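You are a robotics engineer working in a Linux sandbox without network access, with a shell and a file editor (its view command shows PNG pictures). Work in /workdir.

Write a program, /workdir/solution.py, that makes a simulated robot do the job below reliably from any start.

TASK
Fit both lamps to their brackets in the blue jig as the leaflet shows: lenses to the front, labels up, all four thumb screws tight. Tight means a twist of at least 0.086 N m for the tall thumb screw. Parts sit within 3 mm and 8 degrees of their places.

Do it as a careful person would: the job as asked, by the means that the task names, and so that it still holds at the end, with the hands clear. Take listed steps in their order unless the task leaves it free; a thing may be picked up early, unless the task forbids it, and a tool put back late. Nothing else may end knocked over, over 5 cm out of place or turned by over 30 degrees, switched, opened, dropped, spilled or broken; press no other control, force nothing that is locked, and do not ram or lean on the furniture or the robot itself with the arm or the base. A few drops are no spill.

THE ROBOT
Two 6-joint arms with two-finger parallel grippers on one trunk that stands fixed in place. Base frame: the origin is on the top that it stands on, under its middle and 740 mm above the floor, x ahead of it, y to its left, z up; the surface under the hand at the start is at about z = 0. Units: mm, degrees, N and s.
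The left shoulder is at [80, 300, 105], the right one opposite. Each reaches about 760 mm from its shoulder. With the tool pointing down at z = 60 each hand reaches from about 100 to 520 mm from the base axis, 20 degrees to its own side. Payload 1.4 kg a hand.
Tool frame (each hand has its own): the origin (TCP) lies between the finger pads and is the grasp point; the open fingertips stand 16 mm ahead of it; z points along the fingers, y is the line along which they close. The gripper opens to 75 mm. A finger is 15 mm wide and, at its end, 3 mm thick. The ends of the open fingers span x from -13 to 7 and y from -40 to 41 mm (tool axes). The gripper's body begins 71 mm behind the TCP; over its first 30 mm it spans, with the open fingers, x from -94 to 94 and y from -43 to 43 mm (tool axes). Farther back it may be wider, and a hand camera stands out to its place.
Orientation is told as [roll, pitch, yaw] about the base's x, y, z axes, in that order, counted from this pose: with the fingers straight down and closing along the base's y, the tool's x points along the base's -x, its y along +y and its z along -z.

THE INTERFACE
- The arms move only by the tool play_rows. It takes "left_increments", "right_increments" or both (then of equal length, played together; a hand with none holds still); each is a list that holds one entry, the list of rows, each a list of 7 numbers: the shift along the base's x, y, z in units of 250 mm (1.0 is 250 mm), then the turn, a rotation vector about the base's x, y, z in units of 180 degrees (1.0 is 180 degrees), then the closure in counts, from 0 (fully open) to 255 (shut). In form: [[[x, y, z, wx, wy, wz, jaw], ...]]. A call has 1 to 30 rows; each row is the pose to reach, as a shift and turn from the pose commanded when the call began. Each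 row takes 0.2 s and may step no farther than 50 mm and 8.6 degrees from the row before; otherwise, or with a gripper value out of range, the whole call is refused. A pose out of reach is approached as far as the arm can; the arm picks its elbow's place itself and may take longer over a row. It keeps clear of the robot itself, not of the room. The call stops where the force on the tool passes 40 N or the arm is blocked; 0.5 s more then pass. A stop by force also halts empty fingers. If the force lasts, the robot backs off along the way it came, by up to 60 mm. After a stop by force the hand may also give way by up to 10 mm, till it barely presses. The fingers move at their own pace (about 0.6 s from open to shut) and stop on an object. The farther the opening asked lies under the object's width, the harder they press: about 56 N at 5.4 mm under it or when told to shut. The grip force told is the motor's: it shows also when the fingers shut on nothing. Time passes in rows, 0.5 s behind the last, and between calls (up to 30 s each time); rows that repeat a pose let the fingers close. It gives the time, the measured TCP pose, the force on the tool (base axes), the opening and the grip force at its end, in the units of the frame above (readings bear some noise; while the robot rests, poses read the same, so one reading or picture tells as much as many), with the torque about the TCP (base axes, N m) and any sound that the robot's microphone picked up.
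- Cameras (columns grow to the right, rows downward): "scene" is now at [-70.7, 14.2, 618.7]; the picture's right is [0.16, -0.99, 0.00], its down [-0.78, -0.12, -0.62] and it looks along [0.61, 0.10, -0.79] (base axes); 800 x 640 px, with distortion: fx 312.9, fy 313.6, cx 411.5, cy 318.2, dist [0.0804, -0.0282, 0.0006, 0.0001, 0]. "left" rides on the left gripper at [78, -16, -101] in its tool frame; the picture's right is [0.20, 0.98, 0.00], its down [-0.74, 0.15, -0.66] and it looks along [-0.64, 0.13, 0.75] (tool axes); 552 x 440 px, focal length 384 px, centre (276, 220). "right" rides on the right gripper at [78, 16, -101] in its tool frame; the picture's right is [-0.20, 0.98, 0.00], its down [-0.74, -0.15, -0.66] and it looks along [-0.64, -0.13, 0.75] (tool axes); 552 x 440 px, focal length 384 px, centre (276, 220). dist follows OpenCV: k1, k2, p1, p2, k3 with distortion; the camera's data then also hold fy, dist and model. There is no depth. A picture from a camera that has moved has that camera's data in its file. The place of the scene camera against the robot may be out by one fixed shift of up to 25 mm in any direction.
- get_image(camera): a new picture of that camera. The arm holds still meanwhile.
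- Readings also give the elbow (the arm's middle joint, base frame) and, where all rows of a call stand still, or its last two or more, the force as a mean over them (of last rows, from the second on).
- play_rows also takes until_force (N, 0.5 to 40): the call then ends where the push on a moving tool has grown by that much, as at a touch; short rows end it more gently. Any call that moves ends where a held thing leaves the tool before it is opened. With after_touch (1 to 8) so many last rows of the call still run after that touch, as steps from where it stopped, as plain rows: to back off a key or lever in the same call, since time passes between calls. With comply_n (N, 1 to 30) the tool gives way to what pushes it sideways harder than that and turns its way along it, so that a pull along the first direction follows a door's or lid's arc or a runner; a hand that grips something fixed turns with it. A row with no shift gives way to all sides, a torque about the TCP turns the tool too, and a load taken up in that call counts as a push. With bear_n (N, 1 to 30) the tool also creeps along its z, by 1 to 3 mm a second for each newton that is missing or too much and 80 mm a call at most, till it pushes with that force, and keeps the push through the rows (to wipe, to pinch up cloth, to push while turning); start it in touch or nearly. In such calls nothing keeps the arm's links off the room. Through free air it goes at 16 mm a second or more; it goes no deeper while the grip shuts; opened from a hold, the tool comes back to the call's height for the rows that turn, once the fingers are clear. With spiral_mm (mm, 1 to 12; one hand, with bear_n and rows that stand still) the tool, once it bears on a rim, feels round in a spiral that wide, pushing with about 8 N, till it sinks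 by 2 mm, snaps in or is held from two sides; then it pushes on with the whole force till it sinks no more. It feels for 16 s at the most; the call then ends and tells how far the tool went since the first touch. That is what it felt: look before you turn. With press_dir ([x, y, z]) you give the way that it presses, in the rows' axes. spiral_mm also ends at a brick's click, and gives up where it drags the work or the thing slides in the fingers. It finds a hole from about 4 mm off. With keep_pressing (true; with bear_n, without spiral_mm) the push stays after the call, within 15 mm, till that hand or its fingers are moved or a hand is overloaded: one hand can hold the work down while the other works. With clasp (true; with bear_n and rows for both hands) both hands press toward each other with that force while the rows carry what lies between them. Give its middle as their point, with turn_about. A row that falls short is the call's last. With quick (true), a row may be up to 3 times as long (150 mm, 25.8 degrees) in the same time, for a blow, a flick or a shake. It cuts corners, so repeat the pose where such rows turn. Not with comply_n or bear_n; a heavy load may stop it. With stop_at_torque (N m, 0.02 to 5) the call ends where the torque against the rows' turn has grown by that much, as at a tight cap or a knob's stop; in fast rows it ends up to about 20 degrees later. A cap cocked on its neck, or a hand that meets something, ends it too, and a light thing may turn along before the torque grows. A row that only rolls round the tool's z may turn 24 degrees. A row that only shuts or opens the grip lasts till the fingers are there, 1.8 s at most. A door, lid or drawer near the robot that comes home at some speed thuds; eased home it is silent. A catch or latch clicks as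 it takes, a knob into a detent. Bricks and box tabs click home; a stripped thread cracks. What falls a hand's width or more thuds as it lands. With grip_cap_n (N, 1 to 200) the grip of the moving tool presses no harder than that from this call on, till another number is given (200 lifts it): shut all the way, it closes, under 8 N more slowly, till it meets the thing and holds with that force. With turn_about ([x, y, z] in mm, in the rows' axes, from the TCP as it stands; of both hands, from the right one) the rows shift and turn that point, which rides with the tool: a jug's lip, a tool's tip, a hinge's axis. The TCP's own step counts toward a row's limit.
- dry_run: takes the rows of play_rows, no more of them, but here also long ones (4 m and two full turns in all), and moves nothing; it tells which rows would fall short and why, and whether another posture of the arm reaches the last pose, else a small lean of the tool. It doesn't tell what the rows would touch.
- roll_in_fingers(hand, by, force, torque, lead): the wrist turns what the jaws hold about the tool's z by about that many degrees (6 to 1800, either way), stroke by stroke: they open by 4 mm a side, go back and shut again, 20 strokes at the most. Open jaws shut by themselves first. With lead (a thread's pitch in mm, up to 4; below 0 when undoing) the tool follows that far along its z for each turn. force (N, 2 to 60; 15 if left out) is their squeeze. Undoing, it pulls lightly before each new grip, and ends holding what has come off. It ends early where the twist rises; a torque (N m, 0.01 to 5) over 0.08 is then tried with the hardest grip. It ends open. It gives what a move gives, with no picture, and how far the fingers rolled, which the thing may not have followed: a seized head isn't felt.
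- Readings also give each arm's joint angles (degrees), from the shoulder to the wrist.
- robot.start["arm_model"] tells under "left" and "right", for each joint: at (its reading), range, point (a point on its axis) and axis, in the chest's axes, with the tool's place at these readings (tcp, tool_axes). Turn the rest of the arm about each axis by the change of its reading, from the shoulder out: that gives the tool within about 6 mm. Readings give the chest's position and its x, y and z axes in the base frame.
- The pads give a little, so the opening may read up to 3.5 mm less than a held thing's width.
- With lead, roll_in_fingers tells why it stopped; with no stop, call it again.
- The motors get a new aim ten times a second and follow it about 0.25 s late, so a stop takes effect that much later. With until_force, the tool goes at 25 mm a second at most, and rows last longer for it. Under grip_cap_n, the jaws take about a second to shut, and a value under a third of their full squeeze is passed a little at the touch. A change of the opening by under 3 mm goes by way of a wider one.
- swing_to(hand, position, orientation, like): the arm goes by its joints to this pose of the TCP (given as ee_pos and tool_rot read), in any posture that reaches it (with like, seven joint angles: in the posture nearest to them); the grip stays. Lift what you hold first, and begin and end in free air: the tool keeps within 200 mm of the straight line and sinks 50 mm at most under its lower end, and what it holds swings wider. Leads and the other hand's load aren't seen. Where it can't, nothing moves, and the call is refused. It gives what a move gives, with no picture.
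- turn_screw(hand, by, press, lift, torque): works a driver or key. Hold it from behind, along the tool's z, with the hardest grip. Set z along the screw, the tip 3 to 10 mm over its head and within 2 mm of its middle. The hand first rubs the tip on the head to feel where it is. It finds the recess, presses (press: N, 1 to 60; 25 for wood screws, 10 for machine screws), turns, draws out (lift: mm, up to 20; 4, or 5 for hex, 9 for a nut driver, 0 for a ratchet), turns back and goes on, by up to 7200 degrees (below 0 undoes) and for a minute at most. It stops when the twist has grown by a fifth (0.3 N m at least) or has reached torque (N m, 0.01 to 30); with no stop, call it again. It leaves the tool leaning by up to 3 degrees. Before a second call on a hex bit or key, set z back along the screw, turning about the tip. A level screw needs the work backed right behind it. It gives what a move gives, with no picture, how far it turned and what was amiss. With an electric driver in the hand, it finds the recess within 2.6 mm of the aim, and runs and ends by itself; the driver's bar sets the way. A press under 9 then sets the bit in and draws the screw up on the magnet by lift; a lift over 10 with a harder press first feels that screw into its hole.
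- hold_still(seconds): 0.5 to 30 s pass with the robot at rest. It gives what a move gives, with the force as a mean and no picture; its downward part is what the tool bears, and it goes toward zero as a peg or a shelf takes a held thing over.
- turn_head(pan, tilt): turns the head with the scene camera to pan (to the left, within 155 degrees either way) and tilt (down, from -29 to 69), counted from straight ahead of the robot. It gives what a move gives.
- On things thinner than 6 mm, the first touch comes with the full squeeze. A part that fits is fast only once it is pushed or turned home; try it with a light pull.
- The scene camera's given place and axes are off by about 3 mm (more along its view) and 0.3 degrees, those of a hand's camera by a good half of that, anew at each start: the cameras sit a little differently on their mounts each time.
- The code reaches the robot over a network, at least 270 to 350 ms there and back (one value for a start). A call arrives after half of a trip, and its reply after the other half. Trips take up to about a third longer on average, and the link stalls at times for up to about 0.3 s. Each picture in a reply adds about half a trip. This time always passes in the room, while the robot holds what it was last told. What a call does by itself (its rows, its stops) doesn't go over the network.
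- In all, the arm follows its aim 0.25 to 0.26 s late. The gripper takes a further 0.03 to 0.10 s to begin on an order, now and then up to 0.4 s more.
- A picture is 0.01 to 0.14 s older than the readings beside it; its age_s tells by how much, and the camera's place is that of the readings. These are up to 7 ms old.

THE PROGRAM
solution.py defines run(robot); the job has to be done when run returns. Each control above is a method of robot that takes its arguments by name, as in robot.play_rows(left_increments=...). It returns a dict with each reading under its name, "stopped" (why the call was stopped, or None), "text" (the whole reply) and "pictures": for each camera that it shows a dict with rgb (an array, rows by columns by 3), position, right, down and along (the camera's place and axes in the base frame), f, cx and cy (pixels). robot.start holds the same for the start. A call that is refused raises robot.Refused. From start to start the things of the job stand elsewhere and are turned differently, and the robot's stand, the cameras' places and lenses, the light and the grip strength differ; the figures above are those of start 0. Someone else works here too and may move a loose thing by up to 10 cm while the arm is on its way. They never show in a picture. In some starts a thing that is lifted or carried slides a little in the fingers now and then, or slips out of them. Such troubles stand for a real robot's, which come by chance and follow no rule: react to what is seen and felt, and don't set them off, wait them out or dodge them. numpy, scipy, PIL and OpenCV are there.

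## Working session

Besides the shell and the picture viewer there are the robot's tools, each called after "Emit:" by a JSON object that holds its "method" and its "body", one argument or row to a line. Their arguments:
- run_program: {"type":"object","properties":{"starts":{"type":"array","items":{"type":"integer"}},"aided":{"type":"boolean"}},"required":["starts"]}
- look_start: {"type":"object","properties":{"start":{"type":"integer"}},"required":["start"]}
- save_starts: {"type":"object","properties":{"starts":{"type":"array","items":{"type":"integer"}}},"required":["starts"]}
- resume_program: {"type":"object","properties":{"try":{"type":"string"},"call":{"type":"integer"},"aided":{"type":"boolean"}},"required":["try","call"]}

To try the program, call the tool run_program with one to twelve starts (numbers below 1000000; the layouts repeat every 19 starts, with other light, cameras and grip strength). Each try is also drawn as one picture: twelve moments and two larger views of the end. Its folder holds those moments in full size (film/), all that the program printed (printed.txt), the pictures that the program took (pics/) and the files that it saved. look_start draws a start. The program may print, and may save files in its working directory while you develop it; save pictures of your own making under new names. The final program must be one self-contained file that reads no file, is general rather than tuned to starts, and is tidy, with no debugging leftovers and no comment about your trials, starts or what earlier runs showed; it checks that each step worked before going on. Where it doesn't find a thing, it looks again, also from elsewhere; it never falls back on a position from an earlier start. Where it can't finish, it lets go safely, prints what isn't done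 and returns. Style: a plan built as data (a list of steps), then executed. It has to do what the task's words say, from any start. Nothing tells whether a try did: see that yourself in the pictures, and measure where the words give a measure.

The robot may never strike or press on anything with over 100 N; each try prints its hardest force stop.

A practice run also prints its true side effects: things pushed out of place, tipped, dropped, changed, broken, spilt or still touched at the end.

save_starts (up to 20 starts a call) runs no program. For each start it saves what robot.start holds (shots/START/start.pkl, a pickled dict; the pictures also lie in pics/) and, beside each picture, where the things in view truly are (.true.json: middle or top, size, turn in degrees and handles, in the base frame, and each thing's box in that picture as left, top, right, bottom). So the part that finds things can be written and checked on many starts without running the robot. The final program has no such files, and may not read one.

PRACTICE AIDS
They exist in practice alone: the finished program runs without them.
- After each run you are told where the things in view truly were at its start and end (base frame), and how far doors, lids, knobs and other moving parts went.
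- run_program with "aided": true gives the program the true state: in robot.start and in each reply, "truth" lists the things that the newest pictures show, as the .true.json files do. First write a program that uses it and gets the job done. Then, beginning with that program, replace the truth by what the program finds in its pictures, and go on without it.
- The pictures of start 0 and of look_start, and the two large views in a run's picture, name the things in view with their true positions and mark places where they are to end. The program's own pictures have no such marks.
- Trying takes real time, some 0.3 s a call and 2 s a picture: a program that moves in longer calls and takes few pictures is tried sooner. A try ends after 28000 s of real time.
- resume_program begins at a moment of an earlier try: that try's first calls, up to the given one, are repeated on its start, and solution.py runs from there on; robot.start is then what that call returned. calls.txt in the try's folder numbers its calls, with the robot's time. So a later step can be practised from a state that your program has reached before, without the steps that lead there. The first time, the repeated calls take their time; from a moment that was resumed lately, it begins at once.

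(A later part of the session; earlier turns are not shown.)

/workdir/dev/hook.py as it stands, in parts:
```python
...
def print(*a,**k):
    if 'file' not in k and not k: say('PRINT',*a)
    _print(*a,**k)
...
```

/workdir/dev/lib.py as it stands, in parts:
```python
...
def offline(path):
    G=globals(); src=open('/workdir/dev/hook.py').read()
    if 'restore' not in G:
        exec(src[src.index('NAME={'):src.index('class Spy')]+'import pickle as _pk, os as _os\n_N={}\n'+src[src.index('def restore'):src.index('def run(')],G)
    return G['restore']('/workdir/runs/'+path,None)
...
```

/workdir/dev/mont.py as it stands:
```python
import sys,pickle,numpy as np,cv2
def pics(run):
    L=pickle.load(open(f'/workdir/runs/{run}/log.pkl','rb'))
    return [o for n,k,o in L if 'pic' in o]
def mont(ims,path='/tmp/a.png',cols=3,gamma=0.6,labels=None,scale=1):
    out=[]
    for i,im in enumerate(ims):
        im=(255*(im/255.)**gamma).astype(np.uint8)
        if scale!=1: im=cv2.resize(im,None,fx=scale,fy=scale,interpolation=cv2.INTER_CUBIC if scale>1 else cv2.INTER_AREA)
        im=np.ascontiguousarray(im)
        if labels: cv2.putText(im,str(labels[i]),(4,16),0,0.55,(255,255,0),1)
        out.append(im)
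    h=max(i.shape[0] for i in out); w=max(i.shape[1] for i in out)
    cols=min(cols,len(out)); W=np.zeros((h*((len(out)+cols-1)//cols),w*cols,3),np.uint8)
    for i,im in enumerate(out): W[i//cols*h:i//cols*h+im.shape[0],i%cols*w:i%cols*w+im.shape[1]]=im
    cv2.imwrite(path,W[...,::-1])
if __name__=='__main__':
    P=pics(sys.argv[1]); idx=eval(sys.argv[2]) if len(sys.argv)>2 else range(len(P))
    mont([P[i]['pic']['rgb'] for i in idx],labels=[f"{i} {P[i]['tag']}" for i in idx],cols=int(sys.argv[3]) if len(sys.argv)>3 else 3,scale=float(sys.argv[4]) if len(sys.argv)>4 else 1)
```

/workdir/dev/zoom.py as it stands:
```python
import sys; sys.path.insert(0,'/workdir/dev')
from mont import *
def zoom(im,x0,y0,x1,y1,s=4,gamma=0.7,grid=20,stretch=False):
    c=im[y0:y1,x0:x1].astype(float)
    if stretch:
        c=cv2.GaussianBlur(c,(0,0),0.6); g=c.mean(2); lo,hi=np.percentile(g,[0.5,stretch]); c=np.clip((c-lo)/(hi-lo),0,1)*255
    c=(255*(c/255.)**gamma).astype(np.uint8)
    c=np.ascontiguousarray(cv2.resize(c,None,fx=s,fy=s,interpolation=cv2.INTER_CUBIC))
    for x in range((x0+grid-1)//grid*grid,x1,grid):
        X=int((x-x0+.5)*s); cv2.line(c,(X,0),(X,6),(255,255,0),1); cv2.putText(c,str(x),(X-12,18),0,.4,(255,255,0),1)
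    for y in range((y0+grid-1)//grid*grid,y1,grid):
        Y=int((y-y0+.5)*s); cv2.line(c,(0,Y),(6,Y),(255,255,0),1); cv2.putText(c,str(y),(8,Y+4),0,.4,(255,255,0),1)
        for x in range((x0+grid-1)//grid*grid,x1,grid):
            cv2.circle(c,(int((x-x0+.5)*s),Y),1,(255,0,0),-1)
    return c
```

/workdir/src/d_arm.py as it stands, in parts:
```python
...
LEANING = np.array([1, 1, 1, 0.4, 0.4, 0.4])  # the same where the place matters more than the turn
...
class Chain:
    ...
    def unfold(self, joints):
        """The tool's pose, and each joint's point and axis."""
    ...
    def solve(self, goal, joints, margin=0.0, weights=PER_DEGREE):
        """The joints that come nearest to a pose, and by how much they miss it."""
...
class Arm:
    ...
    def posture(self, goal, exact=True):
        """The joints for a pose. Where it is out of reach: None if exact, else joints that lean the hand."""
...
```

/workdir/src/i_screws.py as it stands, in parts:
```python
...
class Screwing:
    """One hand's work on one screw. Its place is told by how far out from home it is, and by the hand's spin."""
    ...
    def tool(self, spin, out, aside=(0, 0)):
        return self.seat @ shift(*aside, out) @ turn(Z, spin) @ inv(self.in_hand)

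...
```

Emit:
{"method": "run_program", "body": {
  "starts": [52,53,54,55,57,58,59,60,61,63,66,69],
  "aided": true
}}

```text
start 52: the program ran to its end; ended at 1147 s after 414 calls; force stops 0; side effects: wb lamp0 is still touched; picture: runs/032_start52/film.png
truly, at the start (base frame, mm): steel lamp bracket middle [230.0, 244.0, 28.0], turned -17.0 degrees; taped spot lamp middle [446.0, 256.0, 33.0], turned -104.0 degrees; steel lamp bracket middle [346.0, 399.0, 28.0], turned -139.0 degrees; taped spot lamp middle [362.0, 287.0, 33.0], turned -95.0 degrees; tall thumb screw middle [373.0, -267.0, 17.0], turned -112.0 degrees; tall thumb screw middle [392.0, -221.0, 17.0], turned -112.0 degrees; tall thumb screw middle [411.0, -174.0, 17.0], turned -112.0 degrees; tall thumb screw middle [318.0, -34.0, 9.0], turned -88.0 degrees; screw holder middle [401.0, -198.0, 8.0], turned -112.0 degrees; leaflet middle [604.0, 128.0, 133.0], turned -90.0 degrees; scrap tray middle [357.0, -715.0, 18.0], turned -87.0 degrees
truly, at the end (base frame, mm): steel lamp bracket middle [299.0, 71.0, 91.0], turned 90.0 degrees; taped spot lamp middle [304.0, 72.0, 108.0], turned -90.0 degrees; steel lamp bracket middle [435.0, 70.0, 90.0], turned -89.0 degrees; taped spot lamp middle [441.0, 71.0, 108.0], turned -89.0 degrees; tall thumb screw middle [373.0, -267.0, 17.0], turned -112.0 degrees; tall thumb screw middle [392.0, -221.0, 17.0], turned -112.0 degrees; tall thumb screw middle [298.0, 112.0, 108.0], turned 0.0 degrees; tall thumb screw middle [435.0, 109.0, 108.0], turned -179.0 degrees; screw holder middle [401.0, -198.0, 8.0], turned -112.0 degrees; leaflet middle [604.0, 128.0, 133.0], turned -90.0 degrees
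Could not fit and tighten the front lamp's left screw: the fingers lost the screw's head.
Could not fit and tighten the front lamp's left screw: the fingers lost the screw's head.
Could not fit and tighten the front lamp's left screw: the fingers lost the screw's head.
[414 1147s] GAVE UP 7

start 53: the program ran to its end; ended at 346 s after 144 calls; force stops 0; side effects: wb lamp1 is still touched; picture: runs/032_start53/film.png
truly, at the start (base frame, mm): steel lamp bracket middle [209.0, 250.0, 28.0], turned 12.0 degrees; taped spot lamp middle [411.0, 252.0, 33.0], turned -112.0 degrees; steel lamp bracket middle [210.0, 357.0, 28.0], turned -70.0 degrees; taped spot lamp middle [383.0, 371.0, 33.0], turned -100.0 degrees; tall thumb screw middle [192.0, -130.0, 17.0], turned -69.0 degrees; tall thumb screw middle [174.0, -83.0, 17.0], turned -69.0 degrees; tall thumb screw middle [156.0, -37.0, 17.0], turned -69.0 degrees; tall thumb screw middle [292.0, -52.0, 9.0], turned 151.0 degrees; leaflet middle [605.0, 124.0, 133.0], turned -95.0 degrees; screw holder middle [165.0, -60.0, 8.0], turned -69.0 degrees; scrap tray middle [357.0, -715.0, 18.0], turned -87.0 degrees
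truly, at the end (base frame, mm): taped spot lamp middle [441.0, 69.0, 108.0], turned -90.0 degrees; steel lamp bracket middle [299.0, 70.0, 90.0], turned -90.0 degrees; taped spot lamp middle [305.0, 67.0, 161.0], turned -90.0 degrees; tall thumb screw middle [192.0, -130.0, 17.0], turned -69.0 degrees; tall thumb screw middle [174.0, -83.0, 17.0], turned -69.0 degrees; tall thumb screw middle [156.0, -37.0, 17.0], turned -69.0 degrees; tall thumb screw middle [292.0, -52.0, 9.0], turned 151.0 degrees; scrap tray middle [357.0, -715.0, 18.0], turned -87.0 degrees; screw holder middle [165.0, -60.0, 8.0], turned -69.0 degrees; leaflet middle [605.0, 124.0, 133.0], turned -95.0 degrees; round reflector middle [277.0, -870.0, 9.0], turned -90.0 degrees; frosted lens middle [367.0, -870.0, 7.0], turned -90.0 degrees
Could not put a lamp into the front bracket: the part is no longer in the fingers as it was.
Could not put a lamp into the front bracket: the part is no longer in the fingers as it was.
Could not put a lamp into the front bracket: the part is no longer in the fingers as it was.
[144 345s] GAVE UP 5

start 54: the program ran to its end; ended at 1809 s after 618 calls; force stops 0; side effects: wb lamp0 is still touched; wb screw0r is still touched; picture: runs/032_start54/film.png
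truly, at the start (base frame, mm): steel lamp bracket middle [270.0, 173.0, 28.0], turned -73.0 degrees; taped spot lamp middle [372.0, 191.0, 33.0], turned -53.0 degrees; steel lamp bracket middle [369.0, 297.0, 28.0], turned 142.0 degrees; taped spot lamp middle [463.0, 301.0, 33.0], turned -104.0 degrees; tall thumb screw middle [128.0, -132.0, 17.0], turned -90.0 degrees; tall thumb screw middle [129.0, -82.0, 17.0], turned -90.0 degrees; tall thumb screw middle [129.0, -32.0, 17.0], turned -90.0 degrees; tall thumb screw middle [129.0, 18.0, 17.0], turned -90.0 degrees; leaflet middle [602.0, -35.0, 133.0], turned -91.0 degrees; screw holder middle [129.0, -57.0, 8.0], turned -90.0 degrees
truly, at the end (base frame, mm): steel lamp bracket middle [435.0, 20.0, 91.0], turned -90.0 degrees; taped spot lamp middle [441.0, 21.0, 108.0], turned -90.0 degrees; steel lamp bracket middle [299.0, 20.0, 90.0], turned 90.0 degrees; taped spot lamp middle [305.0, 21.0, 108.0], turned -90.0 degrees; tall thumb screw middle [128.0, -132.0, 17.0], turned -90.0 degrees; tall thumb screw middle [435.0, -20.0, 109.0], turned -13.0 degrees; tall thumb screw middle [434.0, 59.0, 108.0], turned 179.0 degrees; tall thumb screw middle [299.0, 59.0, 108.0], turned 0.0 degrees; leaflet middle [602.0, -35.0, 133.0], turned -91.0 degrees; screw holder middle [128.0, -57.0, 8.0], turned -90.0 degrees
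Could not put a lamp into the front bracket: the fingers do not get around the part.
Could not fit and tighten the rear lamp's left screw: the fingers lost the screw's head.
Could not fit and tighten the rear lamp's left screw: the fingers lost the screw's head.
Could not fit and tighten the front lamp's left screw: the fingers lost the screw's head.
Could not fit and tighten the front lamp's left screw: the fingers lost the screw's head.
Could not fit and tighten the rear lamp's right screw: the fingers lost the screw's head.
Could not fit and tighten the rear lamp's right screw: the fingers lost the screw's head.
Could not fit and tighten the rear lamp's right screw: the fingers lost the screw's head.
[618 1808s] GAVE UP 8

start 55: the program ran to its end; ended at 1330 s after 448 calls; force stops 0; side effects: wb lamp0 is still touched; wb screw0r is still touched; picture: runs/032_start55/film.png
truly, at the start (base frame, mm): steel lamp bracket middle [231.0, 229.0, 28.0], turned -25.0 degrees; taped spot lamp middle [418.0, 290.0, 33.0], turned -58.0 degrees; steel lamp bracket middle [265.0, 357.0, 28.0], turned -111.0 degrees; taped spot lamp middle [406.0, 411.0, 33.0], turned -114.0 degrees; tall thumb screw middle [380.0, -130.0, 17.0], turned -56.0 degrees; tall thumb screw middle [352.0, -88.0, 17.0], turned -56.0 degrees; tall thumb screw middle [324.0, -47.0, 17.0], turned -56.0 degrees; tall thumb screw middle [296.0, -6.0, 17.0], turned -56.0 degrees; leaflet middle [608.0, 167.0, 133.0], turned -97.0 degrees; screw holder middle [338.0, -68.0, 8.0], turned -56.0 degrees
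truly, at the end (base frame, mm): steel lamp bracket middle [299.0, 120.0, 90.0], turned 90.0 degrees; taped spot lamp middle [440.0, 121.0, 108.0], turned -90.0 degrees; steel lamp bracket middle [434.0, 120.0, 91.0], turned -90.0 degrees; taped spot lamp middle [305.0, 121.0, 108.0], turned -89.0 degrees; tall thumb screw middle [380.0, -130.0, 17.0], turned -56.0 degrees; tall thumb screw middle [435.0, 79.0, 108.0], turned 0.0 degrees; tall thumb screw middle [299.0, 159.0, 108.0], turned 2.0 degrees; tall thumb screw middle [434.0, 159.0, 108.0], turned 0.0 degrees; leaflet middle [608.0, 167.0, 133.0], turned -97.0 degrees; screw holder middle [338.0, -68.0, 8.0], turned -56.0 degrees
Could not fit and tighten the rear lamp's right screw: the fingers lost the screw's head.
Could not fit and tighten the rear lamp's right screw: the fingers lost the screw's head.
Could not fit and tighten the rear lamp's right screw: the fingers lost the screw's head.
[448 1330s] GAVE UP 8

start 57: the program ran to its end; ended at 512 s after 191 calls; force stops 0; side effects: wb bracket1 is still touched; picture: runs/032_start57/film.png
truly, at the start (base frame, mm): steel lamp bracket middle [269.0, 204.0, 28.0], turned 89.0 degrees; taped spot lamp middle [413.0, 151.0, 33.0], turned -68.0 degrees; steel lamp bracket middle [202.0, 192.0, 28.0], turned -62.0 degrees; taped spot lamp middle [409.0, 263.0, 33.0], turned -115.0 degrees; tall thumb screw middle [250.0, -267.0, 17.0], turned -76.0 degrees; tall thumb screw middle [237.0, -218.0, 17.0], turned -76.0 degrees; tall thumb screw middle [225.0, -170.0, 17.0], turned -76.0 degrees; tall thumb screw middle [212.0, -121.0, 17.0], turned -76.0 degrees; screw holder middle [231.0, -194.0, 8.0], turned -76.0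 degrees; leaflet middle [611.0, 16.0, 133.0], turned -92.0 degrees
truly, at the end (base frame, mm): steel lamp bracket middle [435.0, 20.0, 90.0], turned 90.0 degrees; taped spot lamp middle [413.0, 151.0, 33.0], turned -68.0 degrees; steel lamp bracket middle [295.0, 19.0, 119.0], turned -93.0 degrees; taped spot lamp middle [409.0, 263.0, 33.0], turned -115.0 degrees; tall thumb screw middle [250.0, -267.0, 17.0], turned -76.0 degrees; tall thumb screw middle [237.0, -218.0, 17.0], turned -76.0 degrees; tall thumb screw middle [225.0, -170.0, 17.0], turned -76.0 degrees; tall thumb screw middle [212.0, -121.0, 17.0], turned -76.0 degrees; screw holder middle [231.0, -194.0, 8.0], turned -76.0 degrees; scrap tray middle [357.0, -765.0, 18.0], turned -87.0 degrees; leaflet middle [611.0, 16.0, 133.0], turned -92.0 degrees; round reflector middle [277.0, -920.0, 9.0], turned -90.0 degrees; frosted lens middle [367.0, -920.0, 7.0], turned -90.0 degrees
Could not put a bracket into the front nest: the part does not go into its nest.
Could not put a bracket into the front nest: the part does not go into its nest.
Could not put a bracket into the front nest: the part does not go into its nest.
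[191 511s] GAVE UP 3

start 58: the program ran to its end; ended at 1479 s after 511 calls; force stops 0; side effects: wb lamp0 is still touched; wb screw0r is still touched; picture: runs/032_start58/film.png
truly, at the start (base frame, mm): steel lamp bracket middle [174.0, 80.0, 28.0], turned -2.0 degrees; taped spot lamp middle [375.0, 135.0, 33.0], turned -95.0 degrees; steel lamp bracket middle [206.0, 197.0, 28.0], turned 155.0 degrees; taped spot lamp middle [386.0, 246.0, 33.0], turned -120.0 degrees; tall thumb screw middle [183.0, -221.0, 17.0], turned -127.0 degrees; tall thumb screw middle [214.0, -181.0, 17.0], turned -127.0 degrees; tall thumb screw middle [244.0, -141.0, 17.0], turned -127.0 degrees; tall thumb screw middle [274.0, -101.0, 17.0], turned -127.0 degrees; screw holder middle [229.0, -161.0, 8.0], turned -127.0 degrees; leaflet middle [622.0, 123.0, 133.0], turned -91.0 degrees
truly, at the end (base frame, mm): steel lamp bracket middle [435.0, 21.0, 91.0], turned 91.0 degrees; taped spot lamp middle [441.0, 22.0, 109.0], turned -89.0 degrees; steel lamp bracket middle [299.0, 20.0, 90.0], turned -90.0 degrees; taped spot lamp middle [305.0, 21.0, 108.0], turned -90.0 degrees; tall thumb screw middle [183.0, -220.0, 17.0], turned -128.0 degrees; tall thumb screw middle [436.0, -19.0, 110.0], turned 1.0 degrees; tall thumb screw middle [299.0, 59.0, 108.0], turned -180.0 degrees; tall thumb screw middle [434.0, 60.0, 108.0], turned -10.0 degrees; leaflet middle [622.0, 123.0, 133.0], turned -91.0 degrees; screw holder middle [230.0, -161.0, 8.0], turned -128.0 degrees
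Could not put a lamp into the rear bracket: the left hand did not get to where it was sent.
Could not fit and tighten the rear lamp's right screw: the fingers lost the screw's head.
Could not fit and tighten the rear lamp's right screw: the right hand was stopped in row 8 (right hand): the held thing left the tool; the commanded pose is now the measured one.
Could not fit and tighten the rear lamp's right screw: the fingers lost the screw's head.
[511 1479s] GAVE UP 8

start 59: the program ran to its end; ended at 1847 s after 611 calls; force stops 0; side effects: wb lamp0 is still touched; picture: runs/032_start59/film.png
truly, at the start (base frame, mm): steel lamp bracket middle [198.0, -2.0, 28.0], turned -76.0 degrees; taped spot lamp middle [375.0, 105.0, 33.0], turned -104.0 degrees; steel lamp bracket middle [171.0, 203.0, 28.0], turned -35.0 degrees; taped spot lamp middle [417.0, 205.0, 33.0], turned -132.0 degrees; tall thumb screw middle [392.0, -382.0, 17.0], turned -60.0 degrees; tall thumb screw middle [367.0, -339.0, 17.0], turned -60.0 degrees; tall thumb screw middle [342.0, -296.0, 17.0], turned -60.0 degrees; tall thumb screw middle [316.0, -252.0, 17.0], turned -60.0 degrees; screw holder middle [354.0, -317.0, 8.0], turned -60.0 degrees; leaflet middle [597.0, -113.0, 133.0], turned -92.0 degrees
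truly, at the end (base frame, mm): steel lamp bracket middle [435.0, -79.0, 91.0], turned -90.0 degrees; taped spot lamp middle [441.0, -78.0, 108.0], turned -89.0 degrees; steel lamp bracket middle [299.0, -80.0, 91.0], turned 90.0 degrees; taped spot lamp middle [305.0, -79.0, 108.0], turned -90.0 degrees; tall thumb screw middle [392.0, -382.0, 17.0], turned -60.0 degrees; tall thumb screw middle [436.0, -118.0, 109.0], turned -179.0 degrees; tall thumb screw middle [299.0, -41.0, 108.0], turned -180.0 degrees; tall thumb screw middle [435.0, -40.0, 108.0], turned 1.0 degrees; leaflet middle [597.0, -113.0, 133.0], turned -92.0 degrees; screw holder middle [355.0, -317.0, 8.0], turned -60.0 degrees
Could not put a bracket into the rear nest: the part is no longer in the fingers as it was.
Could not fit and tighten the rear lamp's right screw: the fingers lost the screw's head.
Could not fit and tighten the rear lamp's right screw: the right hand was stopped in row 12 (right hand): the held thing left the tool; the commanded pose is now the measured one.
Could not fit and tighten the rear lamp's right screw: the right hand was stopped in row 10 (right hand): the held thing left the tool; the commanded pose is now the measured one.
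[611 1846s] GAVE UP 8

start 60: the program ran to its end; ended at 1569 s after 529 calls; force stops 0; side effects: wb lamp0 is still touched; wb screw0r is still touched; picture: runs/032_start60/film.png
truly, at the start (base frame, mm): steel lamp bracket middle [215.0, 160.0, 28.0], turned -132.0 degrees; taped spot lamp middle [437.0, 205.0, 33.0], turned -105.0 degrees; steel lamp bracket middle [284.0, 314.0, 28.0], turned -116.0 degrees; taped spot lamp middle [418.0, 313.0, 33.0], turned -86.0 degrees; tall thumb screw middle [389.0, -329.0, 17.0], turned -68.0 degrees; tall thumb screw middle [370.0, -283.0, 17.0], turned -68.0 degrees; tall thumb screw middle [351.0, -237.0, 17.0], turned -68.0 degrees; tall thumb screw middle [332.0, -190.0, 17.0], turned -68.0 degrees; screw holder middle [361.0, -260.0, 8.0], turned -68.0 degrees; leaflet middle [600.0, -6.0, 133.0], turned -87.0 degrees
truly, at the end (base frame, mm): steel lamp bracket middle [299.0, 20.0, 90.0], turned -90.0 degrees; taped spot lamp middle [441.0, 21.0, 108.0], turned -90.0 degrees; steel lamp bracket middle [435.0, 20.0, 91.0], turned -90.0 degrees; taped spot lamp middle [305.0, 21.0, 108.0], turned -90.0 degrees; tall thumb screw middle [435.0, -21.0, 108.0], turned -180.0 degrees; tall thumb screw middle [299.0, 59.0, 108.0], turned 0.0 degrees; tall thumb screw middle [434.0, 59.0, 108.0], turned 0.0 degrees; leaflet middle [600.0, -6.0, 133.0], turned -87.0 degrees; screw holder middle [361.0, -259.0, 8.0], turned -68.0 degrees
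Could not fit and tighten the rear lamp's right screw: the screw does not take in its thread.
Could not fit and tighten the rear lamp's right screw: the fingers lost the screw's head.
Could not fit and tighten the rear lamp's right screw: the fingers lost the screw's head.
[529 1569s] GAVE UP 8

start 61: the program ran to its end; ended at 966 s after 343 calls; force stops 0; side effects: wb screw1l is still touched; picture: runs/032_start61/film.png
truly, at the start (base frame, mm): steel lamp bracket middle [240.0, 125.0, 28.0], turned 41.0 degrees; taped spot lamp middle [436.0, 147.0, 33.0], turned -64.0 degrees; steel lamp bracket middle [256.0, 314.0, 28.0], turned -98.0 degrees; taped spot lamp middle [348.0, 274.0, 33.0], turned -78.0 degrees; tall thumb screw middle [415.0, -260.0, 17.0], turned -78.0 degrees; tall thumb screw middle [405.0, -211.0, 17.0], turned -78.0 degrees; tall thumb screw middle [394.0, -162.0, 17.0], turned -78.0 degrees; tall thumb screw middle [383.0, -113.0, 17.0], turned -78.0 degrees; screw holder middle [399.0, -186.0, 8.0], turned -78.0 degrees; leaflet middle [604.0, 60.0, 133.0], turned -87.0 degrees
truly, at the end (base frame, mm): steel lamp bracket middle [435.0, 20.0, 91.0], turned 91.0 degrees; taped spot lamp middle [441.0, 21.0, 108.0], turned -89.0 degrees; steel lamp bracket middle [299.0, 20.0, 90.0], turned -90.0 degrees; taped spot lamp middle [306.0, 20.0, 103.0], turned -87.0 degrees; tall thumb screw middle [415.0, -260.0, 17.0], turned -78.0 degrees; tall thumb screw middle [405.0, -211.0, 17.0], turned -78.0 degrees; tall thumb screw middle [300.0, 105.0, 109.0], turned -180.0 degrees; tall thumb screw middle [435.0, 59.0, 108.0], turned -179.0 degrees; screw holder middle [400.0, -186.0, 8.0], turned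 -78.0 degrees; leaflet middle [604.0, 60.0, 133.0], turned -87.0 degrees
Could not fit and tighten the front lamp's left screw: the right hand does not rest on the lamp.
Could not fit and tighten the front lamp's left screw: the right hand does not rest on the lamp.
Could not fit and tighten the front lamp's left screw: the right hand does not rest on the lamp.
[343 966s] GAVE UP 7

start 63: the program ran to its end; ended at 1464 s after 489 calls; force stops 0; side effects: wb lamp0 is still touched; wb screw1r is still touched; picture: runs/032_start63/film.png
truly, at the start (base frame, mm): steel lamp bracket middle [204.0, 114.0, 28.0], turned -30.0 degrees; taped spot lamp middle [398.0, 157.0, 33.0], turned -49.0 degrees; steel lamp bracket middle [295.0, 261.0, 28.0], turned -60.0 degrees; taped spot lamp middle [433.0, 304.0, 33.0], turned -97.0 degrees; tall thumb screw middle [204.0, -250.0, 17.0], turned -74.0 degrees; tall thumb screw middle [190.0, -202.0, 17.0], turned -74.0 degrees; tall thumb screw middle [177.0, -154.0, 17.0], turned -74.0 degrees; tall thumb screw middle [380.0, -156.0, 9.0], turned -161.0 degrees; leaflet middle [616.0, 135.0, 133.0], turned -92.0 degrees; screw holder middle [183.0, -178.0, 8.0], turned -74.0 degrees
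truly, at the end (base frame, mm): steel lamp bracket middle [435.0, 21.0, 91.0], turned 90.0 degrees; taped spot lamp middle [441.0, 21.0, 108.0], turned -90.0 degrees; steel lamp bracket middle [299.0, 20.0, 90.0], turned -90.0 degrees; taped spot lamp middle [305.0, 21.0, 108.0], turned -90.0 degrees; tall thumb screw middle [204.0, -250.0, 17.0], turned -74.0 degrees; tall thumb screw middle [299.0, 59.0, 108.0], turned -180.0 degrees; tall thumb screw middle [434.0, 59.0, 108.0], turned -180.0 degrees; tall thumb screw middle [435.0, -20.0, 109.0], turned -178.0 degrees; leaflet middle [616.0, 135.0, 133.0], turned -92.0 degrees; screw holder middle [183.0, -178.0, 8.0], turned -74.0 degrees
Could not fit and tighten the rear lamp's right screw: the fingers lost the screw's head.
Could not fit and tighten the rear lamp's right screw: the fingers lost the screw's head.
Could not fit and tighten the rear lamp's right screw: the fingers lost the screw's head.
[489 1464s] GAVE UP 8

start 66: the program ran to its end; ended at 1752 s after 592 calls; force stops 0; side effects: wb lamp0 is still touched; wb screw0l is still touched; picture: runs/032_start66/film.png
truly, at the start (base frame, mm): steel lamp bracket middle [199.0, 107.0, 28.0], turned -122.0 degrees; taped spot lamp middle [286.0, 134.0, 33.0], turned -101.0 degrees; steel lamp bracket middle [310.0, 244.0, 28.0], turned 32.0 degrees; taped spot lamp middle [394.0, 155.0, 33.0], turned -98.0 degrees; tall thumb screw middle [295.0, -325.0, 17.0], turned -75.0 degrees; tall thumb screw middle [281.0, -277.0, 17.0], turned -75.0 degrees; tall thumb screw middle [268.0, -229.0, 17.0], turned -75.0 degrees; tall thumb screw middle [366.0, -103.0, 9.0], turned 0.0 degrees; screw holder middle [275.0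, -253.0, 8.0], turned -75.0 degrees; leaflet middle [561.0, 58.0, 133.0], turned -88.0 degrees
truly, at the end (base frame, mm): steel lamp bracket middle [385.0, -29.0, 91.0], turned -90.0 degrees; taped spot lamp middle [391.0, -29.0, 108.0], turned -90.0 degrees; steel lamp bracket middle [249.0, -30.0, 90.0], turned 90.0 degrees; taped spot lamp middle [255.0, -29.0, 108.0], turned -90.0 degrees; tall thumb screw middle [385.0, -68.0, 109.0], turned -35.0 degrees; tall thumb screw middle [249.0, 9.0, 108.0], turned 0.0 degrees; tall thumb screw middle [385.0, 9.0, 108.0], turned 179.0 degrees; tall thumb screw middle [366.0, -103.0, 9.0], turned 0.0 degrees; leaflet middle [561.0, 58.0, 133.0], turned -88.0 degrees; screw holder middle [274.0, -252.0, 8.0], turned -75.0 degrees
Could not fit and tighten the rear lamp's right screw: the fingers lost the screw's head.
Could not fit and tighten the rear lamp's right screw: the fingers lost the screw's head.
Could not fit and tighten the rear lamp's right screw: the fingers lost the screw's head.
[592 1752s] GAVE UP 8

start 69: the program ran to its end; ended at 1367 s after 473 calls; force stops 0; side effects: wb lamp0 is still touched; wb screw1l is still touched; picture: runs/032_start69/film.png
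truly, at the start (base frame, mm): steel lamp bracket middle [236.0, 268.0, 28.0], turned 65.0 degrees; taped spot lamp middle [383.0, 273.0, 33.0], turned -64.0 degrees; taped spot lamp middle [401.0, 429.0, 33.0], turned -94.0 degrees; tall thumb screw middle [166.0, -60.0, 17.0], turned -83.0 degrees; tall thumb screw middle [160.0, -10.0, 17.0], turned -83.0 degrees; tall thumb screw middle [155.0, 39.0, 17.0], turned -83.0 degrees; tall thumb screw middle [238.0, 20.0, 9.0], turned 67.0 degrees; leaflet middle [608.0, 157.0, 133.0], turned -94.0 degrees; screw holder middle [158.0, 14.0, 8.0], turned -83.0 degrees
truly, at the end (base frame, mm): steel lamp bracket middle [435.0, 121.0, 91.0], turned 91.0 degrees; taped spot lamp middle [441.0, 121.0, 108.0], turned -89.0 degrees; steel lamp bracket middle [299.0, 120.0, 90.0], turned 91.0 degrees; taped spot lamp middle [305.0, 120.0, 108.0], turned -90.0 degrees; tall thumb screw middle [299.0, 159.0, 108.0], turned 0.0 degrees; tall thumb screw middle [160.0, -11.0, 17.0], turned -83.0 degrees; tall thumb screw middle [435.0, 80.0, 109.0], turned 0.0 degrees; tall thumb screw middle [434.0, 159.0, 108.0], turned 2.0 degrees; leaflet middle [608.0, 157.0, 133.0], turned -94.0 degrees; screw holder middle [157.0, 14.0, 8.0], turned -83.0 degrees
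Could not fit and tighten the rear lamp's right screw: the fingers lost the screw's head.
Could not fit and tighten the rear lamp's right screw: the fingers lost the screw's head.
Could not fit and tighten the rear lamp's right screw: the fingers lost the screw's head.
[473 1367s] GAVE UP 8
```

```bash
cd /workdir; for s in 55 63; do echo == $s; awk '/===== 8/{f=1} f' runs/032_start$s/log.txt | grep -E "STROKE|THREAD|PRINT|GRIPPED|HELD|PICKED|sight (NEST|SCREW)" | cut -c1-330; done
```

```text
== 55
[364 1080s]   sight SCREW share 0.99 n 32 at [342.16 -92.11  18.25] moved [-0.36 -0.03 -2.25 -0.01  0.01 -0.  ]
[367 1086s]   sight SCREW share 0.98 n 59 at [341.81 -92.21  17.69] moved [-0.35 -0.1  -0.56 -0.04  0.01  0.  ]
[373 1099s]   sight SCREW share 0.97 n 29 at [340.17 -92.75  50.89] moved [-0.53 -0.1  -0.51 -0.   -0.   -0.  ]
[374 1099s] PICKED [-4.47 -0.44 12.32] 19.4 52.2 [340.08 -93.36  51.53] [('screw', [350.0, -89.0, 49.0], -57.0, 1)]
[381 1129s] HELD [-8.54 12.09 93.45] [1.2, 1.0, 14.3]
[384 1137s]   sight NEST share 0.75 n 101 at [430.41 119.29  60.69] moved [-0.55 -0.06 -1.29  0.87 -0.01  0.45]
[393 1168s] THREAD True (0, 0) [-1.39  0.49  3.81] [('lamp', [441.0, 120.0, 108.0], -90.0, 90), ('bracket', [435.0, 120.0, 90.0], -90.0, 0), ('screw', [435.0, 79.0, 108.0], 0.0, 90), ('screw', [435.0, 158.0, 108.0], 0.0, 90)]
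[394 1173s] STROKE r 1 0 out 3.3 [-7.37 -4.56  8.47] spin 45 twist -0.054 0.0 lag [ 0.45 -1.38  0.6  -1.32 -0.95 -0.68] helper [-8.64 12.19 93.44] hT [-0.06, 0.08, 0.01] 
[394 1173s] PRINT Could not fit and tighten the rear lamp's right screw: the fingers lost the screw's head.
[414 1234s] GRIPPED [ 4.69 18.59 65.1 ] 53.2 [-0.7, 0.7, 4.6] [('lamp', [441.0, 121.0, 108.0], -90.0, 89), ('bracket', [434.0, 120.0, 90.0], -90.0, 1), ('screw', [435.0, 79.0, 108.0], 0.0, 90), ('screw', [434.0, 159.0, 108.0], 0.0, 90)]
[417 1241s]   sight NEST share 0.87 n 113 at [430.46 118.97  60.05] moved [-0.49 -0.39 -1.93 -0.33 -0.32 -0.02]
[420 1250s] STROKE r 1 0 out 3.3 [-8.1  -3.64  8.24] spin 45 twist -0.135 0.0 lag [ 0.52 -1.48  0.56 -1.41 -0.55 -0.71] helper [ 4.78 18.59 65.2 ] hT [-0.13, 0.11, -0.05] 
[420 1250s] PRINT Could not fit and tighten the rear lamp's right screw: the fingers lost the screw's head.
[442 1314s] GRIPPED [ 4.38 18.49 63.94] 53.6 [2.3, -0.5, 6.3] [('lamp', [440.0, 121.0, 108.0], -90.0, 89), ('bracket', [434.0, 120.0, 91.0], -90.0, 1), ('screw', [435.0, 79.0, 108.0], 0.0, 90), ('screw', [434.0, 159.0, 108.0], 0.0, 90)]
[445 1320s]   sight NEST share 0.82 n 115 at [430.58 118.53  60.58] moved [-0.38 -0.82 -1.4   0.48 -0.21  0.08]
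[448 1330s] STROKE r 1 0 out 3.3 [-7.48 -3.49  7.71] spin 44 twist -0.115 0.0 lag [ 0.49 -1.4   0.82 -1.96 -0.56 -0.81] helper [ 4.38 18.5  64.02] hT [-0.09, 0.2, -0.02] 
[448 1330s] PRINT Could not fit and tighten the rear lamp's right screw: the fingers lost the screw's head.
== 63
[384 1147s]   sight SCREW share 0.99 n 32 at [ 374.94 -161.91    9.99] moved [-1.76 -0.62 -2.51 -0.01  0.01 -0.  ]
[387 1152s]   sight SCREW share 0.99 n 59 at [ 374.37 -160.72    9.69] moved [-0.57  1.19 -0.3  -0.03  0.02 -0.  ]
[392 1162s]   sight SCREW share 0.99 n 30 at [ 373.95 -160.71   43.43] moved [ 0.08 -0.33 -0.88 -0.    0.   -0.  ]
[393 1162s] PICKED [-5.02 -0.09 12.01] 19.2 52.1 [ 373.93 -160.93   44.51] [('screw', [379.0, -156.0, 42.0], -161.0, 1)]
[400 1191s] HELD [-5.7  15.72 90.54] [-1.4, 0.1, 9.4]
[403 1199s]   sight NEST share 0.74 n 102 at [435.54  16.12  59.26] moved [-1.17  0.42 -2.35  0.59  0.13  0.78]
[409 1222s] THREAD False (0, 0) [-0.85 -0.34 14.5 ] [('bracket', [435.0, 20.0, 91.0], 90.0, 0), ('lamp', [441.0, 21.0, 108.0], -90.0, 90), ('screw', [435.0, 59.0, 108.0], -180.0, 90), ('screw', [438.0, -32.0, 108.0], 1.0, 91)]
[412 1230s]   sight NEST share 0.79 n 102 at [436.42  15.17  59.14] moved [-0.28 -0.53 -2.47  0.98  0.19  0.58]
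[420 1259s] THREAD False (-1.2, 0) [-1.56 -0.6  14.23] [('bracket', [435.0, 20.0, 91.0], 90.0, 0), ('lamp', [441.0, 21.0, 108.0], -90.0, 90), ('screw', [435.0, 59.0, 108.0], -180.0, 90), ('screw', [438.0, -33.0, 107.0], 2.0, 91)]
[423 1268s]   sight NEST share 0.82 n 103 at [435.91  15.62  59.06] moved [-0.79 -0.07 -2.55  0.95  0.19  0.81]
[432 1300s] THREAD True (1.2, 0) [-0.21  1.27  3.7 ] [('bracket', [435.0, 20.0, 91.0], 91.0, 0), ('lamp', [441.0, 21.0, 108.0], -89.0, 90), ('screw', [435.0, 59.0, 108.0], -179.0, 90), ('screw', [436.0, -21.0, 108.0], 0.0, 90)]
[433 1304s] STROKE r 1 0 out 3.3 [-2.35 -4.79  8.49] spin 45 twist -0.066 0.0 lag [ 0.51 -1.1   0.71 -1.11 -0.79 -0.61] helper [-6.2  16.04 90.94] hT [-0.13, -0.05, 0.02] 
[433 1304s] PRINT Could not fit and tighten the rear lamp's right screw: the fingers lost the screw's head.
[453 1363s] GRIPPED [ 4.57 20.67 64.43] 53.2 [1.8, -0.9, 6.4] [('bracket', [435.0, 20.0, 91.0], 90.0, 1), ('lamp', [440.0, 21.0, 108.0], -90.0, 89), ('screw', [434.0, 59.0, 108.0], -180.0, 90), ('screw', [435.0, -21.0, 108.0], 0.0, 90)]
[456 1369s]   sight NEST share 0.86 n 110 at [435.69  16.22  58.35] moved [-1.02  0.52 -3.26 -0.15 -0.13  0.41]
[459 1379s] STROKE r 1 0 out 3.3 [-3.71 -6.41  9.47] spin 45 twist -0.075 0.0 lag [ 0.41 -1.3   0.98 -1.53 -1.55 -0.49] helper [ 4.46 20.58 64.53] hT [-0.06, 0.13, -0.06] 
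[459 1379s] PRINT Could not fit and tighten the rear lamp's right screw: the fingers lost the screw's head.
[481 1440s] GRIPPED [ 4.84 19.97 63.51] 53.2 [-1.4, 0.4, 4.9] [('bracket', [435.0, 20.0, 91.0], 90.0, 0), ('lamp', [441.0, 21.0, 108.0], -90.0, 89), ('screw', [434.0, 59.0, 108.0], -180.0, 90), ('screw', [435.0, -21.0, 108.0], 0.0, 90)]
[484 1446s]   sight NEST share 0.81 n 99 at [436.    16.06  59.13] moved [-0.71  0.36 -2.48  0.53 -0.05  0.19]
[488 1459s] STROKE r 1 83 out 3.3 [-4.13  4.78  7.17] spin -38 twist 0.094 19.2 lag [-0.28  1.35 -1.91  0.13 -2.78 -0.88] helper [ 5.16 20.37 63.54] hT [-0.24, 0.13, 0.01] 
[489 1464s] STROKE r 1 83 out 3.1 [-3.52 -2.45  8.79] spin 45 twist -0.155 0.0 lag [ 0.56 -0.91  0.77 -1.97 -0.38 -0.52] helper [ 5.05 20.37 63.52] hT [-0.03, 0.09, -0.02] 
[489 1464s] PRINT Could not fit and tighten the rear lamp's right screw: the fingers lost the screw's head.
```

```bash
cd /workdir && grep -E "^\[(38[5-9]|39[0-4]|41[6-9]|420) " runs/032_start55/log.txt | cut -c1-220; ls runs/032_start55/ck; cat > dev/t_st.py <<'E'
from lib import *
cell=offline(sys.argv[1])
for hand in ('left','right'):
  for n in (1,0):
    arm=cell.arms[hand]; w=Screwing(cell,arm,n); q=arm.posture(w.tool(w.spins[-1],3))
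    print(hand,n,'bias',arm.bias)
    for s in w.spins[::-1]:
        q=arm.chain.solve(w.tool(s,3),q,3,LEANING)[0]; print('  ',s,q)
    P,pts,ax=arm.chain.unfold(q); head=(P@w.in_hand)[:3,3]
    print('  mm/deg in seat frame\n',(np.radians(np.cross(ax,head-pts))@w.seat[:3,:3]).T)
E
cd dev; python t_st.py 032_start55/ck/$(ls ../runs/032_start55/ck | tail -1)
```

```text
[385 1141s]     play r 10 at [429.87  51.71 105.59] q-cmd [-0.    0.43 -0.   -0.01 -0.12  0.04] open 19.4 52.7 F [-1.9, -0.3, -1.3]
[386 1145s]     play r 9 at [429.55  51.4  105.51] q-cmd [-0.    0.42 -0.06  0.24 -0.07  0.04] open 19.4 52.1 F [-0.4, -0.8, -0.4]
[387 1148s]     play r 9 at [429.6   51.13 106.58] q-cmd [-0.04  0.16  0.25 -0.19 -0.06  0.33] open 19.4 52.0 F [0.8, 0.3, -1.1]
[387 1148s]   settle right 3 calls [-0.55 -0.03 -1.33  0.03  0.2  -0.1 ] bias [ 0.03 -0.29 -0.35  0.18 -0.02 -0.18]
[389 1157s]     play r 19 at [429.21  60.71 108.35] q-cmd [-0.28 -0.41  0.13  1.02  0.09 -0.18] open 19.4 52.3 F [-2.6, -2.3, -0.6]
[389 1157s]   ease right [-0.88 -3.94  0.23 -0.47  0.43 -0.26] 
[390 1161s]     play r 11 at [430.18  60.55 106.7 ] q-cmd [-0.23  0.07 -0.35  1.78  0.53 -0.26] open 19.4 51.8 F [2.9, -0.7, 0.0]
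[390 1161s]   ease right [-1.11 -4.11 -1.41 -1.09  0.85 -0.36] 
[391 1166s]     play r 11 at [432.4   57.12 106.6 ] q-cmd [ 0.94  0.33 -0.51 -1.36  1.16  0.53] open 19.4 52.0 F [-1.3, 4.3, -1.2]
[391 1166s]   ease right [ 1.04  7.63 -1.27 -0.3  -1.38  0.19] 
[392 1168s]     play r 7 at [430.8   59.39 106.8 ] q-cmd [ 0.06 -0.04 -0.09  0.67  0.65 -0.33] open 19.4 51.8 F [-2.3, -0.8, -1.9]
[392 1168s]   ease right [-0.51 -1.11 -1.25 -0.69 -0.1  -0.09] 
[393 1168s] THREAD True (0, 0) [-1.39  0.49  3.81] [('lamp', [441.0, 120.0, 108.0], -90.0, 90), ('bracket', [435.0, 120.0, 90.0], -90.0, 0), ('screw', [435.0, 79.0, 108.0], 0.0, 90), ('screw', [435.0, 158.0, 108.0], 0.0,
[394 1173s]     play r 12 at [433.48  54.91 100.05] q-cmd [-0.42  1.09 -0.94  1.5   0.93  0.51] open 0.0 37.2 F [3.2, 1.7, -0.8]
[394 1173s] STROKE r 1 0 out 3.3 [-7.37 -4.56  8.47] spin 45 twist -0.054 0.0 lag [ 0.45 -1.38  0.6  -1.32 -0.95 -0.68] helper [-8.64 12.19 93.44] hT [-0.06, 0.08, 0.01] 
[394 1173s] PRINT Could not fit and tighten the rear lamp's right screw: the fingers lost the screw's head.
[416 1241s]     play r 13 at [430.73  47.05 107.29] q-cmd [-0.07  0.14 -0.08  0.06 -0.07  0.1 ] open 39.9 0.0 F [1.6, 0.7, 0.3]
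[416 1241s]   settle right 1 calls [ 0.1  -0.11 -0.29 -0.02  0.03 -0.04] bias [ 0.03 -0.3  -0.36  0.2  -0.03 -0.19]
[417 1241s]   sight NEST share 0.87 n 113 at [430.46 118.97  60.05] moved [-0.49 -0.39 -1.93 -0.33 -0.32 -0.02]
[418 1246s]     play r 11 at [430.56  61.97 113.06] q-cmd [ 0.15 -0.19 -0.65  0.43  0.18 -0.11] open 39.9 0.1 F [0.7, 0.4, 0.6]
[418 1246s]   ease right [ 0.68  1.44  4.7   0.12 -0.51  0.07] 
[419 1247s]     play r 1 at [430.05  61.97 112.98] q-cmd [ 0.15 -0.18 -0.68  0.56  0.09 -0.09] open 19.4 51.8 F [-0.3, -0.4, 0.4]
[420 1250s]     play r 8 at [431.96  55.62 100.03] q-cmd [-0.49  1.18 -0.92  1.61  0.52  0.52] open 0.0 38.3 F [3.9, 2.3, -1.2]
[420 1250s] STROKE r 1 0 out 3.3 [-8.1  -3.64  8.24] spin 45 twist -0.135 0.0 lag [ 0.52 -1.48  0.56 -1.41 -0.55 -0.71] helper [ 4.78 18.59 65.2 ] hT [-0.13, 0.11, -0.05] 
[420 1250s] PRINT Could not fit and tighten the rear lamp's right screw: the fingers lost the screw's head.
0014.pkl
0040.pkl
0066.pkl
0094.pkl
0119.pkl
0146.pkl
0251.pkl
0360.pkl
left 1 bias [-0.09  0.04 -0.19  0.14 -0.22  0.03]
   -75.0 [  0.37   4.14 155.89 -56.36  30.55 -91.11]
   -67.5 [  0.38  -0.64 151.96 -40.25  30.58 -90.99]
   -60.0 [  0.39  -3.09 147.02 -25.47  30.6  -90.87]
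   -52.5 [  0.39  -3.56 141.35 -11.94  30.6  -90.74]
   -45.0 [  0.39  -2.45 135.15   0.55  30.6  -90.62]
   -37.5 [  0.38  -0.13 128.55  12.23  30.59 -90.51]
   -30.0 [  0.38   3.12 121.65  23.29  30.56 -90.4 ]
   -22.5 [  0.37   7.11 114.48  33.88  30.54 -90.31]
   -15.0 [  0.36  11.68 107.1   44.13  30.5  -90.23]
   -7.5 [  0.34  16.72  99.5   54.13  30.47 -90.16]
   0.0 [  0.33  22.16  91.69  63.95  30.43 -90.11]
   7.5 [  0.32  27.94  83.64  73.68  30.38 -90.06]
  mm/deg in seat frame
 [[ 0.05 -6.12 -3.93  0.42 -2.34  0.09]
 [-2.38  0.01 -4.05 -3.43 -0.27 -0.68]
 [-6.45 -0.03  0.    0.02  2.15  0.  ]]
left 0 bias [-0.09  0.04 -0.19  0.14 -0.22  0.03]
   -60.0 [  0.06 -48.88 169.9   -3.2   30.14 -89.86]
   -52.5 [  0.01 -45.2  164.05   6.52  30.04 -89.92]
   -45.0 [ -0.04 -40.56 158.23  15.28  29.96 -90.01]
   -37.5 [ -0.07 -35.39 152.47  23.46  29.89 -90.12]
   -30.0 [ -0.1  -29.9  146.78  31.27  29.84 -90.23]
   -22.5 [ -0.12 -24.23 141.18  38.79  29.81 -90.34]
   -15.0 [ -0.13 -18.44 135.7   46.09  29.78 -90.46]
   -7.5 [ -0.14 -12.6  130.34  53.21  29.76 -90.57]
   0.0 [ -0.14  -6.76 125.14  60.14  29.76 -90.68]
   7.5 [ -0.14  -0.93 120.13  66.92  29.76 -90.78]
   15.0 [ -0.14   4.85 115.32  73.53  29.76 -90.87]
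   22.5 [ -0.13  10.54 110.77  79.96  29.77 -90.95]
  mm/deg in seat frame
 [[-0.02 -3.73 -2.88  1.32 -2.17  0.26]
 [-2.37  0.03 -4.5  -3.16 -0.91 -0.63]
 [-4.07  0.02  0.02 -0.01  2.15  0.  ]]
right 1 bias [ 0.01 -0.23 -0.03 -0.08 -0.03 -0.03]
   -37.5 [ 28.65  50.58  50.69  55.24  24.85 -23.41]
   -30.0 [ 29.39  44.63  59.88  46.82  28.46 -24.96]
   -22.5 [ 30.23  39.38  67.95  39.11  32.12 -26.87]
   -15.0 [ 31.16  34.64  75.34  31.82  35.82 -29.08]
   -7.5 [ 32.18  30.34  82.25  24.77  39.56 -31.56]
   0.0 [ 33.29  26.45  88.79  17.83  43.31 -34.3 ]
   7.5 [ 34.46  22.99  95.02  10.91  47.06 -37.29]
   15.0 [ 35.69  20.   100.97   3.93  50.77 -40.54]
   22.5 [ 36.95  17.52 106.62  -3.19  54.4  -44.05]
   30.0 [ 38.22  15.63 111.98 -10.52  57.92 -47.83]
   37.5 [ 39.46  14.39 116.99 -18.12  61.25 -51.88]
   45.0 [ 40.64  13.9  121.61 -26.06  64.35 -56.2 ]
  mm/deg in seat frame
 [[ 0.   -8.8  -7.59 -3.87 -0.32 -0.48]
 [ 6.54 -0.04  3.35  1.55 -2.55  0.49]
 [-6.45 -0.03  2.84  1.31  1.85 -0.  ]]
right 0 bias [ 0.01 -0.23 -0.03 -0.08 -0.03 -0.03]
   -37.5 [ 38.13  18.72 104.61  16.83  29.36  -5.06]
   -30.0 [ 39.37  15.48 107.36  14.47  33.8   -8.62]
   -22.5 [ 40.78  12.27 110.4   11.68  38.37 -12.09]
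   -15.0 [ 42.37   9.13 113.66   8.53  43.04 -15.55]
   -7.5 [ 44.12   6.14 117.1    5.05  47.82 -19.06]
   0.0 [ 46.02   3.37 120.67   1.23  52.69 -22.68]
   7.5 [ 48.06   0.87 124.35  -2.94  57.63 -26.46]
   15.0 [ 50.19  -1.26 128.08  -7.51  62.58 -30.43]
   22.5 [ 52.39  -2.94 131.85 -12.55  67.49 -34.64]
   30.0 [ 54.61  -4.07 135.61 -18.14  72.3  -39.13]
   37.5 [ 56.77  -4.53 139.31 -24.37  76.92 -43.94]
   45.0 [ 58.83  -4.2  142.9  -31.36  81.24 -49.09]
  mm/deg in seat frame
 [[ 0.   -7.36 -7.59 -4.01  0.02 -0.48]
 [ 6.54 -0.03  2.38  1.04 -2.66  0.49]
 [-4.08 -0.04  3.88  1.69  1.7  -0.  ]]
```

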